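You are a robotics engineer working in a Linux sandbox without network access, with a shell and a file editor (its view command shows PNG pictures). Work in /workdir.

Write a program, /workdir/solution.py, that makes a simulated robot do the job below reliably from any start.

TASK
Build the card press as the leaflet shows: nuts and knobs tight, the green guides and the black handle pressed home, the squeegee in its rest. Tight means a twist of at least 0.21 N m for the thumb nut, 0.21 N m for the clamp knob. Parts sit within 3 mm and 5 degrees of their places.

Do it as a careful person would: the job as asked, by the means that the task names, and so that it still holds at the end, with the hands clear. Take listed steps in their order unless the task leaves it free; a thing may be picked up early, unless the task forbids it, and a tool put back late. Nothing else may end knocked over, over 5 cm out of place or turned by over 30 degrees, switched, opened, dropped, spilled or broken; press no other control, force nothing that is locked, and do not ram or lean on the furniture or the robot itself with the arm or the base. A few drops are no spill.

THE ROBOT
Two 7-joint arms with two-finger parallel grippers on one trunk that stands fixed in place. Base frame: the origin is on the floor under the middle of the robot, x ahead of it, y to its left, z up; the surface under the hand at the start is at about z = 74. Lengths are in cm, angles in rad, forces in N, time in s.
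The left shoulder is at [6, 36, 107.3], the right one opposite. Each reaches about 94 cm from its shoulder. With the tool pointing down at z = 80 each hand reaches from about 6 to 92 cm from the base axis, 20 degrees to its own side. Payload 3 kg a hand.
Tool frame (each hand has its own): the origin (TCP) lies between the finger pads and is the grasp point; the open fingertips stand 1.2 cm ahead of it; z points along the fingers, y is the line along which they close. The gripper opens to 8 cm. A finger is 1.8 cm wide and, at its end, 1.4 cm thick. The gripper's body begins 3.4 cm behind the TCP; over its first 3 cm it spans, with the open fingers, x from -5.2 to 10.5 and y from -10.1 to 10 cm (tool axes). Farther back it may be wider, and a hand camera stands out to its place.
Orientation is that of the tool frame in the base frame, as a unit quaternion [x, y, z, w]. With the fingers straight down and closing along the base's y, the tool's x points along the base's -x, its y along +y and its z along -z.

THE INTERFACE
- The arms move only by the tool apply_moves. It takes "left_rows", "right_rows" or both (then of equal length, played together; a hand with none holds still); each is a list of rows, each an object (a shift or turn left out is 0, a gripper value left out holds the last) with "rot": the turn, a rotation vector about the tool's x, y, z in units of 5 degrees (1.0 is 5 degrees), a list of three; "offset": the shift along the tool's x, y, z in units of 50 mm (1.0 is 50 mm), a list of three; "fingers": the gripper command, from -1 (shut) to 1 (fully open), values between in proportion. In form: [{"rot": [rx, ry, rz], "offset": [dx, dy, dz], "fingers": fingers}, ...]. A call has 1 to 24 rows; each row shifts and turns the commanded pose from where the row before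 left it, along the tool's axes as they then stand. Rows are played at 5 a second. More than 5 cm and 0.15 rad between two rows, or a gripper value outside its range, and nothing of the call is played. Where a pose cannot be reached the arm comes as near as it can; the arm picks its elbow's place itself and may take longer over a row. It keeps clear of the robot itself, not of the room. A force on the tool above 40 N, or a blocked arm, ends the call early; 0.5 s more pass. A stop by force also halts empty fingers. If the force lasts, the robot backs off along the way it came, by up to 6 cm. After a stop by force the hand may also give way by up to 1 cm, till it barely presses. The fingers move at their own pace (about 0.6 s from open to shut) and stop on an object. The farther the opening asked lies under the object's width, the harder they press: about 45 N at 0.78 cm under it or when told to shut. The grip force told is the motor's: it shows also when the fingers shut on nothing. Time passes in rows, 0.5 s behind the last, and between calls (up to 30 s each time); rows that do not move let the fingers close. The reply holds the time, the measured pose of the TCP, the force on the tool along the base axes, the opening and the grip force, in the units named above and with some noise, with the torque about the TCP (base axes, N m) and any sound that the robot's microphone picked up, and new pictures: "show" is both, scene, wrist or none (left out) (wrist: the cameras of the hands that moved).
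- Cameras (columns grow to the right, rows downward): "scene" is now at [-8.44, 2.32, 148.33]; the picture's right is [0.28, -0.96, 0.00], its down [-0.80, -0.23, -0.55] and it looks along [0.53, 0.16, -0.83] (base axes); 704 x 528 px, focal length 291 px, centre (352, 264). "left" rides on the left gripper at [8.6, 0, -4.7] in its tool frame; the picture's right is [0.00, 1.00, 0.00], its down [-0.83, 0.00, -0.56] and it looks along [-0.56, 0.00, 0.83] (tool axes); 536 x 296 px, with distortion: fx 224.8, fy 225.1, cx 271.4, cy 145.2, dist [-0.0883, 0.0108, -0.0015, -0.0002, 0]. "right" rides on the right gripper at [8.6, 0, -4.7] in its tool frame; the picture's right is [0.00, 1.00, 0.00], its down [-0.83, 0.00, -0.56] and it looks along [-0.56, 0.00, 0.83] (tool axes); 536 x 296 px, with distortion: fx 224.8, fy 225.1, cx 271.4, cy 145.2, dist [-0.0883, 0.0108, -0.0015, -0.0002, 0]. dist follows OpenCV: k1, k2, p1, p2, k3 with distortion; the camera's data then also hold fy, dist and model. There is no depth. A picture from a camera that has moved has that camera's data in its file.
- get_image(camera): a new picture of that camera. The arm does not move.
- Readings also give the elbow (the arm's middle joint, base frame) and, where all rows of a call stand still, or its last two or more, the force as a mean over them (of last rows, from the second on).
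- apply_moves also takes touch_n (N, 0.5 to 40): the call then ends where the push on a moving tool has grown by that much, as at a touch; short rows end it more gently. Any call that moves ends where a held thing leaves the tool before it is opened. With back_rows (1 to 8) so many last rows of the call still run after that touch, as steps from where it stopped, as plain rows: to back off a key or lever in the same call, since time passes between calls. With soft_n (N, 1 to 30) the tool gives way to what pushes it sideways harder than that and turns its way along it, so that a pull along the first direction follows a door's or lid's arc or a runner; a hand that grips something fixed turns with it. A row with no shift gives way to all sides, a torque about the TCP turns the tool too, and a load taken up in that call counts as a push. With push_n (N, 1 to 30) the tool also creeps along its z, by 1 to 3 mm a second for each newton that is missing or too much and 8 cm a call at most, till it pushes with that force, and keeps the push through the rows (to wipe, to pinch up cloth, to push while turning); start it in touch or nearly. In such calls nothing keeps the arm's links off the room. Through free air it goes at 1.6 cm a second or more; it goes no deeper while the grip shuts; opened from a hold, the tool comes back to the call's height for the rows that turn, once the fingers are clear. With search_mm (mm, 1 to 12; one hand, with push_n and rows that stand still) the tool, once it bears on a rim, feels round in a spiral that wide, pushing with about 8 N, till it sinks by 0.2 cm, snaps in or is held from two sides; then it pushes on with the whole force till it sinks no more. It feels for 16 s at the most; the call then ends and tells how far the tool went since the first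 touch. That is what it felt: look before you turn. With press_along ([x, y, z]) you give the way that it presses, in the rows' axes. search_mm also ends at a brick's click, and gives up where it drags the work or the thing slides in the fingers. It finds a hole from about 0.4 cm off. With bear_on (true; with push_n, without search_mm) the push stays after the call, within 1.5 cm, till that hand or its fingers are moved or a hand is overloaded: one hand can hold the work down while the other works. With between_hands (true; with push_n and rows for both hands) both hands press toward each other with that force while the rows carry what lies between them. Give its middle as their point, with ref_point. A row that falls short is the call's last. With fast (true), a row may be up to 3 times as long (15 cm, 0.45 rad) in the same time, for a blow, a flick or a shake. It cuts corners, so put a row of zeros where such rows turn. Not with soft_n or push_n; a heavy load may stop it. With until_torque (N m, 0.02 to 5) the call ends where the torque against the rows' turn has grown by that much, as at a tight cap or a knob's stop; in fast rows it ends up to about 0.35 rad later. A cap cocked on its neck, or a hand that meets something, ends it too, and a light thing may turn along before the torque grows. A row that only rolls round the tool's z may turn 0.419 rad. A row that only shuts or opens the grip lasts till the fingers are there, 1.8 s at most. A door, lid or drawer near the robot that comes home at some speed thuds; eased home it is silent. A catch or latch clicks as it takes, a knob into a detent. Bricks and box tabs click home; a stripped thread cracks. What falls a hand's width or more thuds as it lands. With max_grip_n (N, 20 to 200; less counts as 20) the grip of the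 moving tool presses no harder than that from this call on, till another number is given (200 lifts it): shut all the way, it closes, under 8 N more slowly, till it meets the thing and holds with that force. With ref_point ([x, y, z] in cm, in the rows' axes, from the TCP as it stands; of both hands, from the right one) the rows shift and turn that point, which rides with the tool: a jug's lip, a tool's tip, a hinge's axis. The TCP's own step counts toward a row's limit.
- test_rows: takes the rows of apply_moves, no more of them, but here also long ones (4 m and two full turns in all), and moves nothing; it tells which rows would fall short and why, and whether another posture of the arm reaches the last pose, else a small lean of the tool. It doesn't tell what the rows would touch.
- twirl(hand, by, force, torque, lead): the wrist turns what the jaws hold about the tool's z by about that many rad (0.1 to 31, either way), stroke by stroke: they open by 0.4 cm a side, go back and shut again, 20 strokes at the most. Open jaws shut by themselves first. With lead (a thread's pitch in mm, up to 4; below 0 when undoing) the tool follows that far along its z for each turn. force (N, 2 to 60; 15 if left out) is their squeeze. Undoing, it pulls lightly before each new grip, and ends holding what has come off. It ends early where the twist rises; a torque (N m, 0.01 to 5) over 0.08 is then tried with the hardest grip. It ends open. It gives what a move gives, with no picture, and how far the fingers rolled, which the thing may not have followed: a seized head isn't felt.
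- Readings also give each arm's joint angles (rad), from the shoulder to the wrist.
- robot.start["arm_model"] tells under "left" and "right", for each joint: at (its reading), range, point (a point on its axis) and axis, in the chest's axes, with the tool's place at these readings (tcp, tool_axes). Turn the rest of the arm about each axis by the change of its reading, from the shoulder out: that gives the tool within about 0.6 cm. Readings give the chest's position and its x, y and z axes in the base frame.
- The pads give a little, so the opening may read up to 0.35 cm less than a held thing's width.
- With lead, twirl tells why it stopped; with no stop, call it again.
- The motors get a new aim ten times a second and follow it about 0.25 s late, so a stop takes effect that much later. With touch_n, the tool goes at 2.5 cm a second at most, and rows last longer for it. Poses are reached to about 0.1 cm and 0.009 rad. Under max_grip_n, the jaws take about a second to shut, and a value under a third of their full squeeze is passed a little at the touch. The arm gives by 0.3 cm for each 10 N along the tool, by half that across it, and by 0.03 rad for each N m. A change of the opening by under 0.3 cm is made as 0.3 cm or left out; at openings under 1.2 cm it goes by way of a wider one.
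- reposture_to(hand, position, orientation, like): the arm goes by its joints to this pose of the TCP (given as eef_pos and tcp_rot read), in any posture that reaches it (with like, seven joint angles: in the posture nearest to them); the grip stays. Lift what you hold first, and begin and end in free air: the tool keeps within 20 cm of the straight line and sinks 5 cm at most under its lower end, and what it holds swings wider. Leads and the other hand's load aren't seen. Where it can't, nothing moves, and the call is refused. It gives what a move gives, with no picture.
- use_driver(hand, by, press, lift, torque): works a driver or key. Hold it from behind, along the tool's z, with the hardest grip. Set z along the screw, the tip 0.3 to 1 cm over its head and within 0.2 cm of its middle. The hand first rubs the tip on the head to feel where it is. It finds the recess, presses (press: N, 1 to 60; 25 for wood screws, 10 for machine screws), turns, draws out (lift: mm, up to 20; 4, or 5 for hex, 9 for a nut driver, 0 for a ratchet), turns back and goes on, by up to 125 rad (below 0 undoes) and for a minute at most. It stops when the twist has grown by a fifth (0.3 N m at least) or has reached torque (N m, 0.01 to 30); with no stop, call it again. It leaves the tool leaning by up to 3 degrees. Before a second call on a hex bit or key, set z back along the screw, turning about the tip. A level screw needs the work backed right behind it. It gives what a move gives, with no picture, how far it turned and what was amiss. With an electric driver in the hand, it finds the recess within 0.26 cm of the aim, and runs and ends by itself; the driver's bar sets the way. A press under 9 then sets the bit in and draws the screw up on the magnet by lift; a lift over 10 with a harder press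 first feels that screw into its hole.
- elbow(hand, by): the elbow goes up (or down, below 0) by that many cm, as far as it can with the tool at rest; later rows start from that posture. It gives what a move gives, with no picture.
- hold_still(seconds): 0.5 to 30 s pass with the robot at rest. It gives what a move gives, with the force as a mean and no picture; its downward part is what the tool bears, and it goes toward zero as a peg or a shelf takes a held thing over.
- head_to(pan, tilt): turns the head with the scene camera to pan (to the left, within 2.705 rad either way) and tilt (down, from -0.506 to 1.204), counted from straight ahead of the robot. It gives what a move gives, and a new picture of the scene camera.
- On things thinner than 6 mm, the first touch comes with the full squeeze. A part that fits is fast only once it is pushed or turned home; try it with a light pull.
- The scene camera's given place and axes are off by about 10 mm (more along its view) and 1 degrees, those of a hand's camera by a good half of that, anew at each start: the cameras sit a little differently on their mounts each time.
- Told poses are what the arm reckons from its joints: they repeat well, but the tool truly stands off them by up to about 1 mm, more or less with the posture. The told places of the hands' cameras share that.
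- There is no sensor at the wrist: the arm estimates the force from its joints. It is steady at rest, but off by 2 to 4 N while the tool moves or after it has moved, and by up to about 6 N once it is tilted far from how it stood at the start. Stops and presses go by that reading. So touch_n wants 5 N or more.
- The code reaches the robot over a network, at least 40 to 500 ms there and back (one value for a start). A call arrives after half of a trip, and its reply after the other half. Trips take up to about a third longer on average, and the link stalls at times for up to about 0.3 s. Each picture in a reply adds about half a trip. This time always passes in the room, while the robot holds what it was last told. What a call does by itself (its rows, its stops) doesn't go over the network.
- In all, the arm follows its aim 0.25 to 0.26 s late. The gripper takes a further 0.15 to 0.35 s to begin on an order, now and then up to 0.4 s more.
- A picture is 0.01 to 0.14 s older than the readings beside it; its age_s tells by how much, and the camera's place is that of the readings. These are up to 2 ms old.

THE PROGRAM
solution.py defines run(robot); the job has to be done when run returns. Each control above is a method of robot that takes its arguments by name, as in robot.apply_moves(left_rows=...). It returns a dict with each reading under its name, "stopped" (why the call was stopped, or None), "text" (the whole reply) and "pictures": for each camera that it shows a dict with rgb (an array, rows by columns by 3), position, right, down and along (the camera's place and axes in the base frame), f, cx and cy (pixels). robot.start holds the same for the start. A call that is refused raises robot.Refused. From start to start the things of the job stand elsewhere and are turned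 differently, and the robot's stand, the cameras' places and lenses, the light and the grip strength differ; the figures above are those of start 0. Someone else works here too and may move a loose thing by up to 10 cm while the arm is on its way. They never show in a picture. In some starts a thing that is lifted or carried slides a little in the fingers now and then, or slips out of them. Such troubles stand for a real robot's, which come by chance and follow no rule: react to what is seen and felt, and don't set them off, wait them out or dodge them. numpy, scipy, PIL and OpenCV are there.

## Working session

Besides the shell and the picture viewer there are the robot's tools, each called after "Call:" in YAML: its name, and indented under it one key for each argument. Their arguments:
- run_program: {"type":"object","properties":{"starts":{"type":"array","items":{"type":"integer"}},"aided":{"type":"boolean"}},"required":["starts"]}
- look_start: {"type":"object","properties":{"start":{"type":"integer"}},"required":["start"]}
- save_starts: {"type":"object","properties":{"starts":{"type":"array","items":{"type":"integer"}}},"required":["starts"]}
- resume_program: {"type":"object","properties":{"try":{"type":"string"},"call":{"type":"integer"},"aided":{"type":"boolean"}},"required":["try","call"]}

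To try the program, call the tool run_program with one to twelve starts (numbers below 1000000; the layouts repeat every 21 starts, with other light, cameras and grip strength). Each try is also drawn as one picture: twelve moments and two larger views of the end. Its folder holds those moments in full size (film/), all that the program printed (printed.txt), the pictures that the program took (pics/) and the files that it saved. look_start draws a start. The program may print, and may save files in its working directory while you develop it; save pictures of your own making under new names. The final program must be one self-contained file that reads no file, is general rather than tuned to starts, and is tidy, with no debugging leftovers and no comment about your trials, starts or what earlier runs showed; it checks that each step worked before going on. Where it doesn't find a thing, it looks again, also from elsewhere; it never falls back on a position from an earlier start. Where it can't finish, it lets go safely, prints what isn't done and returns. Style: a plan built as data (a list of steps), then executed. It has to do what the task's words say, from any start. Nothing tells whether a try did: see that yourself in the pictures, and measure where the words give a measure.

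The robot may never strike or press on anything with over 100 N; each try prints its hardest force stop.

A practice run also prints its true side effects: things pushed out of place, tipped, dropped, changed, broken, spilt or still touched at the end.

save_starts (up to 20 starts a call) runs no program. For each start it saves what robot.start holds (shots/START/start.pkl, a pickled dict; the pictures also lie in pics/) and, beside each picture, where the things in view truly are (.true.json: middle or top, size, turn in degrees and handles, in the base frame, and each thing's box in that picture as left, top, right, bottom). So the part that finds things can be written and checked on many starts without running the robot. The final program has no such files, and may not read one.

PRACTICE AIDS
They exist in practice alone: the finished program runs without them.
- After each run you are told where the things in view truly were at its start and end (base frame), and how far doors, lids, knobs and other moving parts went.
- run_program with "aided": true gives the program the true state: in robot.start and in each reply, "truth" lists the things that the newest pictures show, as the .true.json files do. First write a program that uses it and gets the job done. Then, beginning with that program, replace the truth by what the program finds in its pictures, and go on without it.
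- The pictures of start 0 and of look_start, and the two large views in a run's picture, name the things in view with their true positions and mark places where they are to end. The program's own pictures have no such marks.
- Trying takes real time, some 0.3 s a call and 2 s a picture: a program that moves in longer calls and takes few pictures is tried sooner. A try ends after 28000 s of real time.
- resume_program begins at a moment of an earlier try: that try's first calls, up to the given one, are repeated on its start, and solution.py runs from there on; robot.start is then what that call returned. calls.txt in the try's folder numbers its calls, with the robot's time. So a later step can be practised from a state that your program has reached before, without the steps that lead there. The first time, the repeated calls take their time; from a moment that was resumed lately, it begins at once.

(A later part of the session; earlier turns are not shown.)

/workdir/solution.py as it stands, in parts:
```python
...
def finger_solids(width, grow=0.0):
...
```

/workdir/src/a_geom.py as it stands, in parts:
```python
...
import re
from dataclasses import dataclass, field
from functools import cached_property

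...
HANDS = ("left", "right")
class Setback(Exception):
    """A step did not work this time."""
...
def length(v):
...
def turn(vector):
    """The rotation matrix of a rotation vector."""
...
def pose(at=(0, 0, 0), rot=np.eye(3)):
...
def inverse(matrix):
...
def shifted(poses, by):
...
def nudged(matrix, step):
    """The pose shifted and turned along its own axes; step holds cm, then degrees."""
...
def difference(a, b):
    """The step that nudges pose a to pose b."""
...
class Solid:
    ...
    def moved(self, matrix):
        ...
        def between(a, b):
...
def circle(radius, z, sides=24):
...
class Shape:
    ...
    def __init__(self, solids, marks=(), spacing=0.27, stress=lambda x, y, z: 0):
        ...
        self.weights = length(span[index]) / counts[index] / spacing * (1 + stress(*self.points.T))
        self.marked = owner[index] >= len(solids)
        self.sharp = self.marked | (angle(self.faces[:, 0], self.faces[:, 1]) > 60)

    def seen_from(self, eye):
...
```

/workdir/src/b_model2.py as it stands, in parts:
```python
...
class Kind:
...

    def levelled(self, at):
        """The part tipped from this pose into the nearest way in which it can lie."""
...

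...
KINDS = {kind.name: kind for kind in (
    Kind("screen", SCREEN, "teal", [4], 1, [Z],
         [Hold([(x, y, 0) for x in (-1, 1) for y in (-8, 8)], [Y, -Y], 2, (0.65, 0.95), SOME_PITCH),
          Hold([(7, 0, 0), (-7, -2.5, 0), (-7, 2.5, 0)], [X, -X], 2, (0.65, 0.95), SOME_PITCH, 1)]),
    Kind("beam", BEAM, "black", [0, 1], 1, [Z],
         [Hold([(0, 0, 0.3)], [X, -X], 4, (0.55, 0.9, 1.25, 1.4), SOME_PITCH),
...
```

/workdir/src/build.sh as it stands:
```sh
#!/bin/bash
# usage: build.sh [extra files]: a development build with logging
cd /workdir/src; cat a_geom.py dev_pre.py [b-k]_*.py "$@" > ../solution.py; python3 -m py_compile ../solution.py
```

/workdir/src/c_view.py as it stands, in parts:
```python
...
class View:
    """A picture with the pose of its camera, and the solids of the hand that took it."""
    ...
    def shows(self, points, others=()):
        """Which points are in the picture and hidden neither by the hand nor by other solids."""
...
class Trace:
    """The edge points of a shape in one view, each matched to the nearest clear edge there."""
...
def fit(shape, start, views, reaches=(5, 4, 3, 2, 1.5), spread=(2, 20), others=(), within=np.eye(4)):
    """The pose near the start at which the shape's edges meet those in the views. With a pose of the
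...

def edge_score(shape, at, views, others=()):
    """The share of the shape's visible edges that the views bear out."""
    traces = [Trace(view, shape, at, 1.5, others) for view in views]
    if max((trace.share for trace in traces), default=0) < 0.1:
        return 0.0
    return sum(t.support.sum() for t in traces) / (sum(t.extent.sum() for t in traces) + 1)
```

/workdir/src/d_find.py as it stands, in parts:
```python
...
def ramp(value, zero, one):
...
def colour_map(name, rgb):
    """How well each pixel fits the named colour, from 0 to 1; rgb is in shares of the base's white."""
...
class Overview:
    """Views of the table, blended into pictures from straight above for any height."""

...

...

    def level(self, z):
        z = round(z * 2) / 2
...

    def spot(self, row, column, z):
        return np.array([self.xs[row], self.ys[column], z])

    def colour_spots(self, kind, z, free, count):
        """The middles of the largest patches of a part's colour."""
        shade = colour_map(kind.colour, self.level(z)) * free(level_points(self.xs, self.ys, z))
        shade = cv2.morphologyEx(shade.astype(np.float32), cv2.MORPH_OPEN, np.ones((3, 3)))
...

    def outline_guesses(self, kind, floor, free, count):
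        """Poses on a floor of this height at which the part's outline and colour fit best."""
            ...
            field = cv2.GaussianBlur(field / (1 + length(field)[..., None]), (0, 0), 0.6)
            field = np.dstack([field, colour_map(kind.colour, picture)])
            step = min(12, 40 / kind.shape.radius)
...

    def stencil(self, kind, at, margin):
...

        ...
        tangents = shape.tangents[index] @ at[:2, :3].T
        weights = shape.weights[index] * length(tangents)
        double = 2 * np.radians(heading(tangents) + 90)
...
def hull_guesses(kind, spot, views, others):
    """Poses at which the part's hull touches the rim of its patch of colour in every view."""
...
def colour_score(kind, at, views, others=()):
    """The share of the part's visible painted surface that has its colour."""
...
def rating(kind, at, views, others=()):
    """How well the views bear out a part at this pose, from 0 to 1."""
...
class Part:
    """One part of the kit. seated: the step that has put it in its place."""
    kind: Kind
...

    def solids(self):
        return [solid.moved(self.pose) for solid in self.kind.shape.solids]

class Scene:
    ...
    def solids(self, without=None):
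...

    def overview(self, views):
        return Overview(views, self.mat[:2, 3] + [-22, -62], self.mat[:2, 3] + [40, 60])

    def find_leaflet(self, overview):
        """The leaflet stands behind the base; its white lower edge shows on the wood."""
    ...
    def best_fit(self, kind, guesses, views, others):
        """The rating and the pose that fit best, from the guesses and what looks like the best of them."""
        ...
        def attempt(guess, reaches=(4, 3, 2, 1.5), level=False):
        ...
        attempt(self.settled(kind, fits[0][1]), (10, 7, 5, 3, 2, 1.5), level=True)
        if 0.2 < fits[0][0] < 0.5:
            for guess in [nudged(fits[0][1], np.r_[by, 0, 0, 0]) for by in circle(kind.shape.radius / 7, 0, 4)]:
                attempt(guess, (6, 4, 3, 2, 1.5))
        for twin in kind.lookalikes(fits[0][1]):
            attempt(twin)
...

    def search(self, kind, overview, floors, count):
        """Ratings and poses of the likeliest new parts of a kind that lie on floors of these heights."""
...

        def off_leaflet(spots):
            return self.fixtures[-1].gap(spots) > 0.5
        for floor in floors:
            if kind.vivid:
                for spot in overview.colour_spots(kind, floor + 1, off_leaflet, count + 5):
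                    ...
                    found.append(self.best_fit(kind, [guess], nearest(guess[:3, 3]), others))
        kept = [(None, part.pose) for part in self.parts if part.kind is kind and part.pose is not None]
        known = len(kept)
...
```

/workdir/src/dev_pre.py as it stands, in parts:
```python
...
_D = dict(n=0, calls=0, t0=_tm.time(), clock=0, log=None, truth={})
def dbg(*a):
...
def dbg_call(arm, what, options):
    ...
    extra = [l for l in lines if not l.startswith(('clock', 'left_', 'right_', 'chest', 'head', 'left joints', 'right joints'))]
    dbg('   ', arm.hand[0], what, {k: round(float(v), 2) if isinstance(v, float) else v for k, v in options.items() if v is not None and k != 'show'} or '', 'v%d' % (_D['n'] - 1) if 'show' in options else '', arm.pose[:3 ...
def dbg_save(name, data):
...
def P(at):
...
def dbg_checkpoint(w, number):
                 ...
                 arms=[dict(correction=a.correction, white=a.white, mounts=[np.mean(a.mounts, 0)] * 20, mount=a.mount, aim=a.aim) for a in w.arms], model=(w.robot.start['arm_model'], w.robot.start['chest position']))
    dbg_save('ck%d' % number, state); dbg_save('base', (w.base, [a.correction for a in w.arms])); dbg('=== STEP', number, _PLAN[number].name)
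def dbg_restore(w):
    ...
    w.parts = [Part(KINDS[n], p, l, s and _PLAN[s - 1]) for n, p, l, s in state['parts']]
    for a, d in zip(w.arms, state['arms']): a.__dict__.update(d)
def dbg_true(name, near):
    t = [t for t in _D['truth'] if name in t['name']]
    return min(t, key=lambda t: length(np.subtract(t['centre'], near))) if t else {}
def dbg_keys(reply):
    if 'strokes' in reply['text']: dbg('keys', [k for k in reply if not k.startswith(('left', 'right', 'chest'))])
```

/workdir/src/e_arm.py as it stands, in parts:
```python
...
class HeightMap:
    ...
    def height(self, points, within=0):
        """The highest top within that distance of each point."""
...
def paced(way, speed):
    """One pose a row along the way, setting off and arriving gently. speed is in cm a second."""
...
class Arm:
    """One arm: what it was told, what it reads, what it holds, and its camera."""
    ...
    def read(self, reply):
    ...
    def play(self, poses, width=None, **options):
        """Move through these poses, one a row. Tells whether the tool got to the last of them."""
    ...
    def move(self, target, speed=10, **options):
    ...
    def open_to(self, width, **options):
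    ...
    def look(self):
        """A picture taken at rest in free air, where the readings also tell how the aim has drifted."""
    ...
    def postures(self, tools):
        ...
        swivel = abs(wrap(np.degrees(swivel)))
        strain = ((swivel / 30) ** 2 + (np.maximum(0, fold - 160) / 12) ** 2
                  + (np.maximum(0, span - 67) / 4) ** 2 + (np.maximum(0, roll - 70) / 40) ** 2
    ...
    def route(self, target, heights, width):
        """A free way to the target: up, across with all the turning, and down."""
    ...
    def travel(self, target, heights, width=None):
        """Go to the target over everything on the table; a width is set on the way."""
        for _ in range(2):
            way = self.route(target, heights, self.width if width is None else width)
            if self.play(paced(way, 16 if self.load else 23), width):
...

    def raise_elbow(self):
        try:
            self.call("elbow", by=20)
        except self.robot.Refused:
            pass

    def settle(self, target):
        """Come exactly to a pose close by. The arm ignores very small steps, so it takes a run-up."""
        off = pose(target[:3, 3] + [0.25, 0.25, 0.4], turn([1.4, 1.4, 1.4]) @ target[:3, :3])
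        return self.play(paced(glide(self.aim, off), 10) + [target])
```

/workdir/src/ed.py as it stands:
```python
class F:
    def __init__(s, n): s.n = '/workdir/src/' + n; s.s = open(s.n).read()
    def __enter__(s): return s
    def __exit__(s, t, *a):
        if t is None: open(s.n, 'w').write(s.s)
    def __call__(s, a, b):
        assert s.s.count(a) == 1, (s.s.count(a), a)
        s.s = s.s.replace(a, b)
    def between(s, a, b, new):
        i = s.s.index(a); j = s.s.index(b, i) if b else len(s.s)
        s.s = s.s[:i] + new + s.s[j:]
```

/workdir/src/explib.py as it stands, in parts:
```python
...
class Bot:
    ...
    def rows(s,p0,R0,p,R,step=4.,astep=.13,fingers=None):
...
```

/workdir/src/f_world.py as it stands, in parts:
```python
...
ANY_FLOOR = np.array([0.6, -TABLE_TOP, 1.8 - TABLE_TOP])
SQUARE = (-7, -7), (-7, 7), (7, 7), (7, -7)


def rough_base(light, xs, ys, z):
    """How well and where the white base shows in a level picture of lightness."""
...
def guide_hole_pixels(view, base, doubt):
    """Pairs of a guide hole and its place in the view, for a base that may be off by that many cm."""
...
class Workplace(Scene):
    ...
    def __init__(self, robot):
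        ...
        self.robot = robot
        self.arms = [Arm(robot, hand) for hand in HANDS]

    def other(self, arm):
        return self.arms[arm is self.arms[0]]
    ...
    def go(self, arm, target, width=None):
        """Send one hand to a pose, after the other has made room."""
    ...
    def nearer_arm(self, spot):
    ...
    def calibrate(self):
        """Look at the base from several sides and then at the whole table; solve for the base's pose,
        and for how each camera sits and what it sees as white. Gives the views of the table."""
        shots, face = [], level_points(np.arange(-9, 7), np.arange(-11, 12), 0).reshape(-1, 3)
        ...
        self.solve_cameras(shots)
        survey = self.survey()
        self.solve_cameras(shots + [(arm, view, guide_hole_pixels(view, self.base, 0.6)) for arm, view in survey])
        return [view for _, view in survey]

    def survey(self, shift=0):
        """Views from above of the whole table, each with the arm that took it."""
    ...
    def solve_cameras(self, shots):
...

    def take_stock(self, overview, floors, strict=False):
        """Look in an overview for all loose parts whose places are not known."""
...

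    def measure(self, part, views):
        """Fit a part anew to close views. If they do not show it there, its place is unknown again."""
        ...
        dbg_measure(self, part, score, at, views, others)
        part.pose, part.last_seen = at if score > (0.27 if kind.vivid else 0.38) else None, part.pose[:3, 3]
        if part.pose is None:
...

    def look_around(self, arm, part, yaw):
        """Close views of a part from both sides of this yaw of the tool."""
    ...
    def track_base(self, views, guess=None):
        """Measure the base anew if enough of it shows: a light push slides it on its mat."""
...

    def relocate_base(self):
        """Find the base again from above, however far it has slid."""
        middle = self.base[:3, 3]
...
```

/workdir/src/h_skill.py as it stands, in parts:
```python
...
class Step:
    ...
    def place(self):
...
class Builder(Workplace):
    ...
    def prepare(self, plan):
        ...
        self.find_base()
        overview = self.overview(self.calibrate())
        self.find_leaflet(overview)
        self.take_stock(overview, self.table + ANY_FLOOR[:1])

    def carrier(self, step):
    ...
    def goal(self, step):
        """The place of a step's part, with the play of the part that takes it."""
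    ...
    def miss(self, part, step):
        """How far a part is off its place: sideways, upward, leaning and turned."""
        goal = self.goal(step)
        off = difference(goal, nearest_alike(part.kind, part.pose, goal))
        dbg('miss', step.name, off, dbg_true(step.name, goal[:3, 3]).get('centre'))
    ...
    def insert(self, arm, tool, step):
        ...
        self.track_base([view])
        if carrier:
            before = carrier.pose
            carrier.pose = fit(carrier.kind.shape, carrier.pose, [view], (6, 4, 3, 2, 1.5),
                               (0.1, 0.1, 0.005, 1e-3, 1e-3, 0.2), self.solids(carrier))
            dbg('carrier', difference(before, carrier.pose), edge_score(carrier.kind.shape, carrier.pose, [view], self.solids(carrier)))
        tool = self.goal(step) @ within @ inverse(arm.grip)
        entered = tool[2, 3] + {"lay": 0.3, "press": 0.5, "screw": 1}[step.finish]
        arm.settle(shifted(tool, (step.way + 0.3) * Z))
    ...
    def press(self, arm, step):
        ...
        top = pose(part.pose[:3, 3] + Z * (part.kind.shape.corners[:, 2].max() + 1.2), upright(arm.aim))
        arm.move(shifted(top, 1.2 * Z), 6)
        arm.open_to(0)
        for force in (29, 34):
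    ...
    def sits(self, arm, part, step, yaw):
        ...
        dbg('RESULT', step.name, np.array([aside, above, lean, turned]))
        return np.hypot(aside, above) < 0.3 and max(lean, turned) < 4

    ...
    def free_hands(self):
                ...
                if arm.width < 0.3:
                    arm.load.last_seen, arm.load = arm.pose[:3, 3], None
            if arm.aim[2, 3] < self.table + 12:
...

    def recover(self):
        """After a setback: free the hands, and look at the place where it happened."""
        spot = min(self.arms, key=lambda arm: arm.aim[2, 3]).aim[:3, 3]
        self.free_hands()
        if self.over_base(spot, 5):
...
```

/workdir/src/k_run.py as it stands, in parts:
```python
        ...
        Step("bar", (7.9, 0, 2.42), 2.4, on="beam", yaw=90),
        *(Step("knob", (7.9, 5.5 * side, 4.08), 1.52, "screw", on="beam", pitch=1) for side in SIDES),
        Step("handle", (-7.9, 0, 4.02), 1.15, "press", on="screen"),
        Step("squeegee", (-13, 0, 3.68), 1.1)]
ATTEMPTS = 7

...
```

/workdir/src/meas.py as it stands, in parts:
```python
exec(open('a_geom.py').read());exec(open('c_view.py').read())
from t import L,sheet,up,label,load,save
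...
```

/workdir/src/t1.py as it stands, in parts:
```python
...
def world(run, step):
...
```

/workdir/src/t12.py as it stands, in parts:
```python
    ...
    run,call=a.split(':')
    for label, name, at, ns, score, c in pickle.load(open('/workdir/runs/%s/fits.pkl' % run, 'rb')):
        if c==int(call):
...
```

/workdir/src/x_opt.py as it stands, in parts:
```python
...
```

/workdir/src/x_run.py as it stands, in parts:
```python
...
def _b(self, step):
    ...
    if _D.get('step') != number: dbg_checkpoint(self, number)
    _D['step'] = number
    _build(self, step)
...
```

```bash
cd /workdir/src && export OMP_NUM_THREADS=1 OPENBLAS_NUM_THREADS=1 && cat > /tmp/e.py <<'E'
from ed import F
with F('d_find.py') as r:
    r('''    return np.min([ramp(*rule) for rule in rules], 0)
''', '''    return np.maximum(np.min([ramp(*rule) for rule in rules], 0), ramp(light, 0.22, 0.16) * (name == "black"))
''')
E
python3 - < /tmp/e.py; ./build.sh x_run.py x_opt.py; cat > t13.py <<'E'
from t1 import *
import collections
R=collections.defaultdict(list)
for run in sorted(glob.glob('/workdir/runs/017_*')):
    run=run.split('/')[-1]; fits=pickle.load(open('/workdir/runs/%s/fits.pkl'%run,'rb'))
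    cks=[(pickle.load(open(f,'rb'))['calls'],int(f.split('ck')[-1][:-4])) for f in glob.glob('/workdir/runs/%s/ck*.pkl'%run)]
    for label,name,at,ns,score,call in fits:
        k=KINDS[name]
        if label!='measure' or k.vivid or len(ns)!=2: continue
        step=max(s for c,s in cks if c<call); w,ck=world(run,step)
        others=w.fixtures+[s for p in w.parts if p.pose is not None and (p.kind is not k or length((p.pose-at)[:3,3])>3) for s in p.solids()]
        vs=[loadview(run,n) for n in ns]
        for v in vs: v.white=ck['arms'][HANDS.index(v.hand)]['white']
        ts=[Trace(v,k.shape,at,1.5,others) for v in vs]
        ax=np.ptp(k.shape.corners,axis=0).argmax()
        g=np.concatenate([abs(k.shape.tangents[t.index,ax])>0.9 for t in ts]); s=np.concatenate([t.support for t in ts]); e=np.concatenate([t.extent for t in ts])
        a,b=s[g].sum()/(e[g].sum()+1),s[~g].sum()/(e[~g].sum()+1)
        c=colour_score(k,at,vs,others)
        if run=='017_start12' and 166<call: print(call,name,np.array([score,a,b,c]))
        else: R[name].append((s.sum()/e.sum(),a,b,c))
for n,r in R.items(): r=np.array(r); print(n,len(r),'min',r.min(0),'10%',np.percentile(r,10,axis=0),'med',np.median(r,0))
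E
python3 t13.py
```

```text
188 cover [0.   0.22 0.09 0.14]
211 cover [0.   0.06 0.03 0.24]
224 cover [0.47 0.69 0.09 0.75]
256 cover [0.16 0.44 0.12 0.35]
270 cover [0.4  0.53 0.42 0.85]
295 cover [0.55 0.73 0.6  0.81]
beam 24 min [0.52 0.54 0.41 0.62] 10% [0.54 0.56 0.48 0.7 ] med [0.62 0.64 0.51 0.83]
cover 51 min [0.44 0.44 0.4  0.62] 10% [0.59 0.6  0.51 0.75] med [0.69 0.72 0.62 0.84]
screen 23 min [0.66 0.71 0.57 0.81] 10% [0.68 0.73 0.6  0.82] med [0.73 0.79 0.69 0.83]
bar 23 min [0.52 0.53 0.43 0.89] 10% [0.64 0.61 0.66 0.92] med [0.7  0.7  0.72 0.95]
handle 27 min [0.49 0.54 0.44 0.77] 10% [0.54 0.56 0.51 0.84] med [0.68 0.69 0.64 0.92]
squeegee 22 min [0.46 0.42 0.33 0.84] 10% [0.49 0.48 0.44 0.92] med [0.59 0.61 0.5  0.98]
```

```bash
cd /workdir/src && export OMP_NUM_THREADS=1 OPENBLAS_NUM_THREADS=1 && cat > /tmp/e.py <<'E'
from ed import F
with F('a_geom.py') as r:
    r('''        self.marked = owner[index] >= len(solids)
''', '''        self.marked = owner[index] >= len(solids)
        self.crosswise = abs(self.tangents[:, np.ptp(self.corners, axis=0).argmax()]) < 0.9
''')
with F('c_view.py') as r:
    r.between('def edge_score', None, '''def edge_score(shape, at, views, others=()):
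    """The share of the shape's visible edges that the views bear out; long edges alone count little."""
    traces = [Trace(view, shape, at, 1.5, others) for view in views]
    if max((trace.share for trace in traces), default=0) < 0.1:
        return 0.0
    support, extent, crosswise = np.hstack([[t.support, t.extent, shape.crosswise[t.index]] for t in traces])
    return min(support.sum() / (extent.sum() + 1), 1.5 * (support @ crosswise + 2) / (extent @ crosswise + 3))
''')
with F('d_find.py') as r:
    r.between('    """Views of the table, blended', '    def level(self', '''    """Views of the table, blended into pictures from straight above for any height. Earlier views
    from the same places tell what is new."""

    CELL = 0.2

    def __init__(self, views, middle, earlier=()):
        self.views, self.levels = views, {}
        self.xs, self.ys = middle[0] + np.arange(-26, 40, self.CELL), middle[1] + np.arange(-62, 62, self.CELL)
        self.earlier = Overview(earlier, middle) if earlier else None

''')
    r('''    def spot(self, row''', '''    def news(self, z):
        """A weight that is low where nothing has changed."""
        if not self.earlier:
            return np.ones((len(self.xs), len(self.ys)), np.float32)
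        change = length(np.log(self.level(z) + 0.08) - np.log(self.earlier.level(z) + 0.08))
        change = cv2.dilate(cv2.erode(change, np.ones((3, 3))), np.ones((9, 9)))
        return 0.3 + 0.7 * ramp(change, 0.12, 0.25)

    def nearest(self, spot):
        views = [view for view in self.views if view.shows(spot[None])[0]]
        return sorted(views, key=lambda view: length(view.eye - spot))[:5]

    def spot(self, row''')
    r('colour_map(kind.colour, self.level(z)) * free(', 'colour_map(kind.colour, self.level(z)) * self.news(z) * free(')
    r('''field = np.dstack([field, colour_map(kind.colour, picture)])''', '''field = np.dstack([field, colour_map(kind.colour, picture)]) * self.news(top)[..., None]''')
    r('''weights = shape.weights[index] * length(tangents)''', '''weights = shape.weights[index] * length(tangents) * (1 + shape.crosswise[index])''')
    r.between('    def overview(self, views)', '    def find_leaflet', '')
    r('''"""One part of the kit. seated: the step that has put it in its place."""''', '''"""One part of the kit. seated: the step that has put it in its place."""''')
    r('''    def solids(self):
        return [solid.moved(self.pose)''', '''    def forget(self):
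        self.pose, self.last_seen = None, self.pose

    def solids(self):
        return [solid.moved(self.pose)''')
    r.between('        if 0.2 < fits[0][0] < 0.5:', '        for twin in kind.lookalikes', '''        if fits[0][0] < 0.5:
            for guess in [nudged(fits[0][1], np.r_[by, 0, 0, 0]) for by in circle(kind.shape.radius / 7, 0, 4)]:
                attempt(guess, (6, 4, 3, 2, 1.5))
            for guess in kind.tipped(fits[0][1]):
                attempt(guess, (6, 4, 4, 3, 2, 1.5))
        for _ in range(3):
            attempt(fits[0][1])
''')
    r.between('    def search(self', '        def off_leaflet', '''    def search(self, kind, overview, floors, missing):
        """Ratings and poses of the likeliest new parts of a kind that lie on floors of these heights."""
        heights, others, count = self.heights(), self.solids(), len(missing)
        guesses = [[part.last_seen] for part in missing if part.last_seen is not None]

''')
    r.between('        for floor in floors:\n            if kind.vivid', '        kept = [', '''
        def uncovered(tops):
            return heights.height(tops) < tops[..., 2] + 0.5
        for floor in floors:
            if kind.vivid:
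                guesses += [hull_guesses(kind, spot, overview.nearest(spot), others)
                            for spot in overview.colour_spots(kind, floor + 1, off_leaflet, count + 5)]
            else:
                guesses += [[guess] for guess in overview.outline_guesses(kind, floor, uncovered, count + 2)]
        found = [self.best_fit(kind, poses, overview.nearest(poses[0][:3, 3]), others) for poses in guesses if poses]
''')
with F('b_model2.py') as r:
    r('''    def levelled(self''', '''    def tipped(self, at):
        """This pose tipped about the part's length and across it, as if it leaned on something."""
        along = at[:3, np.ptp(self.shape.corners, axis=0).argmax()]
        tips = [along * by for by in (-60, -30, 30, 60)] + [np.cross(along, Z) * by for by in (-15, 15)]
        return [pose(at[:3, 3], turn(tip) @ at[:3, :3]) for tip in tips if not self.vivid or self.fold == 1]

    def levelled(self''')
with F('e_arm.py') as r:
    r('(np.maximum(0, fold - 160) / 12) ** 2', '(np.maximum(0, fold - 158) / 8) ** 2')
    r('''        for _ in range(2):
            way = self.route(''', '''        for attempt in range(2):
            if abs(self.joints[[0, 2]]).max() > 125 and (attempt or not self.load):
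                self.unwind()
            way = self.route(''')
    r.between('    def raise_elbow', '    def settle', '''    def raise_elbow(self):
        with suppress(self.robot.Refused):
            self.call("elbow", by=20)

    def unwind(self):
        """The shoulder's joints can wind up against each other: go back to the usual posture, high up."""
        self.move(shifted(self.aim, (self.shoulder[2] - self.aim[2, 3]) * Z), 16)
        with suppress(self.robot.Refused):
            if self.aim[2, 3] > self.shoulder[2] - 8:
                self.call("reposture_to", position=(self.shoulder + 40 * X).tolist(), orientation=[0, 1, 0, 0],
                          like=self.rest_joints)

''')
with F('a_geom.py') as r:
    r('from dataclasses import dataclass, field\n', 'from contextlib import suppress\nfrom dataclasses import dataclass\n')
with F('f_world.py') as r:
    r('SQUARE = (-7, -7), (-7, 7), (7, 7), (7, -7)\n', '')
    r('''and for how each camera sits and what it sees as white. Gives the views of the table."""''', '''and for how each camera sits and what it sees as white."""''')
    r.between('        survey = self.survey()\n', '    def survey', '''        self.first_survey = self.survey()
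        self.solve_cameras(shots + [(arm, view, guide_hole_pixels(view, self.base, 0.6))
                                    for arm, view in self.first_survey])

''')
    r.between('    def take_stock', '    def measure', '''    def overview(self, shots, earlier=()):
        return Overview([view for _, view in shots], self.mat[:2, 3], [view for _, view in earlier])

    def take_stock(self, overview, floors):
        """Look in an overview for all loose parts whose places are not known, then closely at doubtful finds."""
        doubtful = []
        for kind in KINDS.values():
            missing = [part for part in self.parts if part.kind is kind and part.pose is None]
            finds = self.search(kind, overview, floors, missing) if missing else []
            dbg('found', kind.name, len(missing), *['%.2f %s;' % (s, P(a)) for s, a in finds[:len(missing) + 2]]) if missing else 0
            spares = [at for score, at in finds[len(missing):len(missing) + 3] if score > 0.15]
            for part, (score, at) in zip(missing, finds):
                part.pose = at if score > 0.15 else None
                if 0.15 < score < (0.35 if kind.vivid else 0.55):
                    doubtful.append((part, spares))
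        for part, spares in doubtful:
            while not self.confirm(part) and spares:
                part.pose = spares.pop(0)

    def confirm(self, part):
        try:
            self.measure(part, self.look_around(self.nearer_arm(part.pose[:3, 3]), part, 0))
        except Setback:
            part.pose = None
        return part.pose is not None

    def review(self):
        """Repeat the first survey: follow the base, forget what has gone, and find what is missing."""
        shots = []
        for arm, view in self.first_survey:
            self.go(arm, view.told @ inverse(arm.mount), 8)
            shots.append((arm, arm.look()))
        overview, top = self.overview(shots, self.first_survey), self.base[2, 3]
        _, guess = rough_base(colour_map("pale", overview.level(top)), overview.xs, overview.ys, top)
        self.track_base([view for view in overview.views if length((view.eye - self.base[:3, 3])[:2]) < 25], guess)
        for part in self.parts:
            if part.pose is not None and not part.seated \\
                    and rating(part.kind, part.pose, overview.nearest(part.pose[:3, 3]), self.solids(part)) < 0.36:
                part.forget()
        self.take_stock(overview, self.table + ANY_FLOOR)

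    def find(self, part):
        """Look for a lost part again, from elsewhere."""
        if part.pose is None:
            self.take_stock(self.overview(self.survey(next(self.shifts))), self.table + ANY_FLOOR)
        if part.pose is None:
            raise Setback(f"a {part.kind.name} is not to be seen")

''')
    r('''        self.arms = [Arm(robot, hand) for hand in HANDS]
''', '''        self.arms = [Arm(robot, hand) for hand in HANDS]
        self.shifts = itertools.cycle((4, -4, 8, -7))
''')
    r.between("        part.pose, part.last_seen = at if score", '    def look_around', '''        if score < (0.27 if kind.vivid else 0.36):
            part.forget()
            raise Setback(f"the {kind.name} is not where it was")
        part.pose = at

''')
    r.between('\n    def relocate_base', None, '')
with F('h_skill.py') as r:
    r('''        overview = self.overview(self.calibrate())
''', '''        self.calibrate()
        overview = self.overview(self.first_survey)
''')
    r.between('        if carrier:\n            before', '        tool = self.goal(step) @ within', '''        if carrier:
            shape, others = carrier.kind.shape, self.solids(carrier)
            seen = fit(shape, carrier.pose, [view], (4, 3, 2, 1.5), (0.1, 0.1, 0.005, 1e-3, 1e-3, 0.2), others)
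            dbg('carrier', difference(carrier.pose, seen), edge_score(shape, seen, [view], others))
            if edge_score(shape, seen, [view], others) > 0.55:
                carrier.pose = seen
''')
    r('''        goal = self.goal(step)
        off = difference(''', '''        goal = self.base @ step.place
        off = difference(''')
    r('''        arm.move(shifted(top, 1.2 * Z), 6)
''', '''        self.go(arm, shifted(top, 1.2 * Z))
''')
    r('return np.hypot(aside, above) < 0.3 and max(lean, turned) < 4', 'return aside < 0.38 and abs(above) < 0.3 and max(lean, turned) < 4.5')
    r('''arm.load.last_seen, arm.load = arm.pose[:3, 3], None''', '''arm.load = None''')
    r.between('    def recover', None, '''    def recover(self):
        self.free_hands()
        self.review()
''')
with F('k_run.py') as r:
    r('"screw", on="beam"', '"screw", on="bar"')
    r('ATTEMPTS = 7', 'ATTEMPTS = 10')
with F('dev_pre.py') as r:
    r("'w', arm.width, round(arm.squeeze), *extra)", "'w', arm.width, round(arm.squeeze), 'J%.0f/%.0f/%.0f' % tuple(arm.joints[:3]), *extra)")
    r("    dbg_save('ck%d' % number, state)", "    state['survey'] = [v.n for _, v in w.first_survey]; state['dir'] = _D.get('dir', _os.getcwd())\n    dbg_save('ck%d' % number, state)")
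    r("    for a, d in zip(w.arms, state['arms']): a.__dict__.update(d)\n", """    for a, d in zip(w.arms, state['arms']): a.__dict__.update(d)
    w.first_survey = []; _D['dir'] = state.get('dir')
    for n in state.get('survey', []):
        d = _pk.load(open('%s/views/%03d.pkl' % (state['dir'], n), 'rb')); p = dict(d['picture']); p['rgb'] = cv2.imdecode(p['png'], 1); a = w.arms[HANDS.index(d['hand'])]
        w.first_survey.append((a, View(p, a.correction, [s.moved(d['tool']) for s in finger_solids(d['width'], 0.15)], a.white))); w.first_survey[-1][1].n = n
""")
E
python3 - < /tmp/e.py; cat > x_inj.py <<'E'


import random as _rn
_travel = Arm.travel
def _t(self, target, heights, width=None):
    key = _D.get('step'); done = _D.setdefault('injected', set())
    rng = _D.setdefault('rng', _rn.Random(SEED + int(1e4 * abs(self.robot.start['left_eef_pos'][0]))))
    if self.load and key not in done and rng.random() < CHANCE.get(self.load.kind.name, CHANCE['']):
        done.add(key)
        poses = paced(self.route(target, heights, self.width), 16)
        k = rng.randrange(len(poses)); first = max(0, k - 19)
        self.play(poses[:first]); rows = []
        for p in poses[first:k + 3]:
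            step = difference(self.aim, p) / 5; self.aim = p
            rows.append({"offset": step[:3].round(6).tolist(), "rot": step[3:].round(6).tolist()})
        rows[k - first]['fingers'] = float(min(1, (self.width + 3) / 4 - 1))
        self.read(self.robot.apply_moves(**{f"{self.hand}_rows": rows})); dbg_call(self, len(rows), {}); self.aim = self.pose
        self.open_to(min(8, self.width + 1)); self.move(shifted(self.aim, 4 * Z)); self.open_to(0)
        dbg('INJECT', self.load.kind.name, '%d/%d' % (k, len(poses)), (inverse(_D['w'].base) @ self.pose @ self.grip)[:3, 3])
        raise Setback('the injected drop')
    return _travel(self, target, heights, width)
Arm.travel = _t
E
sed -i "s/    _D\['step'\] = number/    _D['step'] = number; _D['w'] = self/" x_run.py; ./build.sh x_run.py x_opt.py; cat f1.py; python3 -m pyflakes ../solution.py 2>/dev/null | head
```

```text
from m1 import *
NAMES = dict(screen='small screen', beam='hinge beam', bar='clamp bar', squeegee='card squeegee', block='bearing block', nut='thumb nut', knob='clamp knob', guide='screen guide', cover='bearing cover', handle='lifting handle')
COUNT = dict(screen=1, beam=1, bar=1, squeegee=1, block=2, nut=2, knob=2, guide=4, cover=2, handle=1)
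def nearest(views, spot, n=5):
    vs = [v for v in views if v.shows(spot[None])[0]]
    return sorted(vs, key=lambda v: length(v.eye - spot))[:n]
def work(k):
    t0 = time.time()
    base, corr, V = loadrun(RUNS[k]); whiten(base, V); T = truth(V); views = V[-18:]
    import solution
    S = Scene(); S.set_fixtures(base, base @ pose([15, 0, TABLE_TOP])); ov = S.overview(views); solution.dbg = lambda *a: 0; S.find_leaflet(ov); l2 = S.leaflet
    out = ['== %d leaflet %s score %.2f' % (k, P(inverse(base) @ l2), edge_score(Shape([LEAFLET], spacing=1), l2, views, S.fixtures[:-1]))]
    ims = []; found = []
    for name, kind in KINDS.items():
        t1 = time.time(); solution._ALT.clear(); solids = S.solids()
        keep = S.search(kind, ov, [S.table + 0.6], COUNT[name])
        if len(keep) < COUNT[name]: out.append('!! missing ' + name)
        for n, (sc, at) in enumerate(keep[:COUNT[name] + 1]):
            vs = nearest(views, at[:3, 3])
            second = sorted([round(s, 2) for s, a in solution._ALT if length((a - at)[:3, 3]) < 2 and (angle(a[:3, 2], at[:3, 2]) > 20 or kind.fold == 1 and angle(a[:3, 0], at[:3, 0]) > 20)])[-1:]
            c = carry(at, (kind.shape.corners.min(0) + kind.shape.corners.max(0)) / 2)
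            t = min([t for t in T if t['name'] == NAMES[name]], key=lambda t: length(c - t['centre']), default=dict(centre=c))
            tilt = angle(at[:3, 2], Z); err = length(c - t['centre']); dt = tilt - t.get('tilt', 0)
            bad = n < COUNT[name] and (err > 0.45 or abs(dt) > 8 or sc < 0.4 or second and second[0] > sc - .05) or n == COUNT[name] and sc > 0.38
            if bad or VERBOSE: out.append('%s %s %d sc %.2f %s col %.2f err %s tilt %.0f/%s %.1fs' % ('!!' if bad else '  ', name, n, sc, [float(x) for x in second], colour_score(kind, at, vs, solids), c - t['centre'], tilt, t.get('tilt'), time.time() - t1))
            if bad: ims.append(tag(crop(vs[0], kind.shape, at, 160), '%d %s%d %.2f' % (k, name, n, sc)))
            if n < COUNT[name]: found.append((name, at, sc))
        S.parts += [Part(kind, r[1]) for r in keep[:COUNT[name]]]
    out[0] += ' %.0fs' % (time.time() - t0)
    pickle.dump((base, l2, found), open('/workdir/v/layout%d.pkl' % k, 'wb'))
    return out, ims
if __name__ == '__main__':
    VERBOSE = len(sys.argv) == 2
    from multiprocessing import Pool
    ims = []
    for out, i in Pool(2).imap(work, list(map(int, sys.argv[1:])) or list(RUNS)):
        print('\n'.join(out)); ims += i
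    if ims: grid(ims[:60], 10, 'a')
```

```bash
cd /workdir/src && ls -la && wc -l *.py && cat build.sh && cat f1.py
```

```text
total 312
drwxr-xr-x 2 agent agent  4096 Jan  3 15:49 .
drwxr-xr-x 9 agent agent  4096 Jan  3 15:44 ..
-rw-r--r-- 1 agent agent  8211 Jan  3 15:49 a_geom.py
-rw-r--r-- 1 agent agent  5103 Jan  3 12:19 b_model.py
-rw-r--r-- 1 agent agent  7361 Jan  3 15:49 b_model2.py
-rwxr-xr-x 1 agent agent   191 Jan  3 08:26 build.sh
-rw-r--r-- 1 agent agent  8247 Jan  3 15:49 c_view.py
-rw-r--r-- 1 agent agent   224 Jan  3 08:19 cal0.npy
-rw-r--r-- 1 agent agent  1911 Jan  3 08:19 cal0.py
-rw-r--r-- 1 agent agent   224 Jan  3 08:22 cal1.npy
-rw-r--r-- 1 agent agent  1863 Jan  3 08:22 cal1.py
-rw-r--r-- 1 agent agent 17724 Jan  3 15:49 d_find.py
-rw-r--r-- 1 agent agent  5060 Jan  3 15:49 dev_pre.py
-rw-r--r-- 1 agent agent 14594 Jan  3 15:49 e_arm.py
-rw-r--r-- 1 agent agent   435 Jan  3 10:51 ed.py
-rw-r--r-- 1 agent agent  2380 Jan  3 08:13 explib.py
-rw-r--r-- 1 agent agent  2860 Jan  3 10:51 f1.py
-rw-r--r-- 1 agent agent 13318 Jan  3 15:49 f_world.py
-rw-r--r-- 1 agent agent  8591 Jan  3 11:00 g_plan.py
-rw-r--r-- 1 agent agent 11655 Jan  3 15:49 h_skill.py
-rw-r--r-- 1 agent agent  1787 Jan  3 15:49 k_run.py
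-rwxr-xr-x 1 agent agent   553 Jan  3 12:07 lg.sh
-rw-r--r-- 1 agent agent  1761 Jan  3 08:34 m1.py
-rw-r--r-- 1 agent agent  1300 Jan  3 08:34 m2.py
-rw-r--r-- 1 agent agent  3810 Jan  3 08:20 meas.py
-rw-r--r-- 1 agent agent  2181 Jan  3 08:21 meas2.py
-rw-r--r-- 1 agent agent  1959 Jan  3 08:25 meas3.py
-rw-r--r-- 1 agent agent  2822 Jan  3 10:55 off.py
-rw-r--r-- 1 agent agent  2620 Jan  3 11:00 p1.py
-rw-r--r-- 1 agent agent   475 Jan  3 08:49 p2.py
-rw-r--r-- 1 agent agent  3028 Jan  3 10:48 r1.py
-rw-r--r-- 1 agent agent   585 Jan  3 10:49 r2.py
-rw-r--r-- 1 agent agent   332 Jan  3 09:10 res.py
-rwxr-xr-x 1 agent agent   566 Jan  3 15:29 sb.sh
-rw-r--r-- 1 agent agent  1144 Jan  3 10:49 st.py
-rw-r--r-- 1 agent agent  2754 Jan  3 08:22 t.py
-rw-r--r-- 1 agent agent   925 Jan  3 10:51 t1.py
-rw-r--r-- 1 agent agent   718 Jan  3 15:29 t10.py
-rw-r--r-- 1 agent agent   768 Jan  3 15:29 t11.py
-rw-r--r-- 1 agent agent   351 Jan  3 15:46 t12.py
-rw-r--r-- 1 agent agent  1422 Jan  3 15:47 t13.py
-rw-r--r-- 1 agent agent   491 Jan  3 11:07 t2.py
-rw-r--r-- 1 agent agent  1237 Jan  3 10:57 t3.py
-rw-r--r-- 1 agent agent   585 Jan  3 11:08 t4.py
-rw-r--r-- 1 agent agent   556 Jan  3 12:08 t5.py
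-rw-r--r-- 1 agent agent   281 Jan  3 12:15 t6.py
-rw-r--r-- 1 agent agent  1135 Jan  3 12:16 t7.py
-rw-r--r-- 1 agent agent  1192 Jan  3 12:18 t8.py
-rw-r--r-- 1 agent agent  1702 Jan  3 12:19 t9.py
-rw-r--r-- 1 agent agent   580 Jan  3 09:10 vf.py
-rw-r--r-- 1 agent agent   332 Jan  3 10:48 vt.py
-rw-r--r-- 1 agent agent   158 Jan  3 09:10 vv.py
-rw-r--r-- 1 agent agent   417 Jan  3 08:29 x_data.py
-rw-r--r-- 1 agent agent   667 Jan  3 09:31 x_e1.py
-rw-r--r-- 1 agent agent  1285 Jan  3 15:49 x_inj.py
-rw-r--r-- 1 agent agent    10 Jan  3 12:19 x_opt.py
-rw-r--r-- 1 agent agent   877 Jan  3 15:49 x_run.py
   219 a_geom.py
    95 b_model.py
   135 b_model2.py
   159 c_view.py
    35 cal0.py
    34 cal1.py
   342 d_find.py
    63 dev_pre.py
   282 e_arm.py
    11 ed.py
    50 explib.py
    38 f1.py
   242 f_world.py
   159 g_plan.py
   251 h_skill.py
    40 k_run.py
    31 m1.py
    21 m2.py
    49 meas.py
    26 meas2.py
    24 meas3.py
    46 off.py
    36 p1.py
     9 p2.py
    46 r1.py
     8 r2.py
     5 res.py
    18 st.py
    53 t.py
    17 t1.py
    14 t10.py
    13 t11.py
     8 t12.py
    21 t13.py
    10 t2.py
    21 t3.py
    11 t4.py
     9 t5.py
    10 t6.py
    21 t7.py
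    22 t8.py
    28 t9.py
     8 vf.py
     7 vt.py
     3 vv.py
    10 x_data.py
    10 x_e1.py
    22 x_inj.py
     1 x_opt.py
    21 x_run.py
  2814 total
#!/bin/bash
# usage: build.sh [extra files]: a development build with logging
cd /workdir/src; cat a_geom.py dev_pre.py [b-k]_*.py "$@" > ../solution.py; python3 -m py_compile ../solution.py
from m1 import *
NAMES = dict(screen='small screen', beam='hinge beam', bar='clamp bar', squeegee='card squeegee', block='bearing block', nut='thumb nut', knob='clamp knob', guide='screen guide', cover='bearing cover', handle='lifting handle')
COUNT = dict(screen=1, beam=1, bar=1, squeegee=1, block=2, nut=2, knob=2, guide=4, cover=2, handle=1)
def nearest(views, spot, n=5):
    vs = [v for v in views if v.shows(spot[None])[0]]
    return sorted(vs, key=lambda v: length(v.eye - spot))[:n]
def work(k):
    t0 = time.time()
    base, corr, V = loadrun(RUNS[k]); whiten(base, V); T = truth(V); views = V[-18:]
    import solution
    S = Scene(); S.set_fixtures(base, base @ pose([15, 0, TABLE_TOP])); ov = S.overview(views); solution.dbg = lambda *a: 0; S.find_leaflet(ov); l2 = S.leaflet
    out = ['== %d leaflet %s score %.2f' % (k, P(inverse(base) @ l2), edge_score(Shape([LEAFLET], spacing=1), l2, views, S.fixtures[:-1]))]
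    ims = []; found = []
    for name, kind in KINDS.items():
        t1 = time.time(); solution._ALT.clear(); solids = S.solids()
        keep = S.search(kind, ov, [S.table + 0.6], COUNT[name])
        if len(keep) < COUNT[name]: out.append('!! missing ' + name)
        for n, (sc, at) in enumerate(keep[:COUNT[name] + 1]):
            vs = nearest(views, at[:3, 3])
            second = sorted([round(s, 2) for s, a in solution._ALT if length((a - at)[:3, 3]) < 2 and (angle(a[:3, 2], at[:3, 2]) > 20 or kind.fold == 1 and angle(a[:3, 0], at[:3, 0]) > 20)])[-1:]
            c = carry(at, (kind.shape.corners.min(0) + kind.shape.corners.max(0)) / 2)
            t = min([t for t in T if t['name'] == NAMES[name]], key=lambda t: length(c - t['centre']), default=dict(centre=c))
            tilt = angle(at[:3, 2], Z); err = length(c - t['centre']); dt = tilt - t.get('tilt', 0)
            bad = n < COUNT[name] and (err > 0.45 or abs(dt) > 8 or sc < 0.4 or second and second[0] > sc - .05) or n == COUNT[name] and sc > 0.38
            if bad or VERBOSE: out.append('%s %s %d sc %.2f %s col %.2f err %s tilt %.0f/%s %.1fs' % ('!!' if bad else '  ', name, n, sc, [float(x) for x in second], colour_score(kind, at, vs, solids), c - t['centre'], tilt, t.get('tilt'), time.time() - t1))
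            if bad: ims.append(tag(crop(vs[0], kind.shape, at, 160), '%d %s%d %.2f' % (k, name, n, sc)))
            if n < COUNT[name]: found.append((name, at, sc))
        S.parts += [Part(kind, r[1]) for r in keep[:COUNT[name]]]
    out[0] += ' %.0fs' % (time.time() - t0)
    pickle.dump((base, l2, found), open('/workdir/v/layout%d.pkl' % k, 'wb'))
    return out, ims
if __name__ == '__main__':
    VERBOSE = len(sys.argv) == 2
    from multiprocessing import Pool
    ims = []
    for out, i in Pool(2).imap(work, list(map(int, sys.argv[1:])) or list(RUNS)):
        print('\n'.join(out)); ims += i
    if ims: grid(ims[:60], 10, 'a')
```

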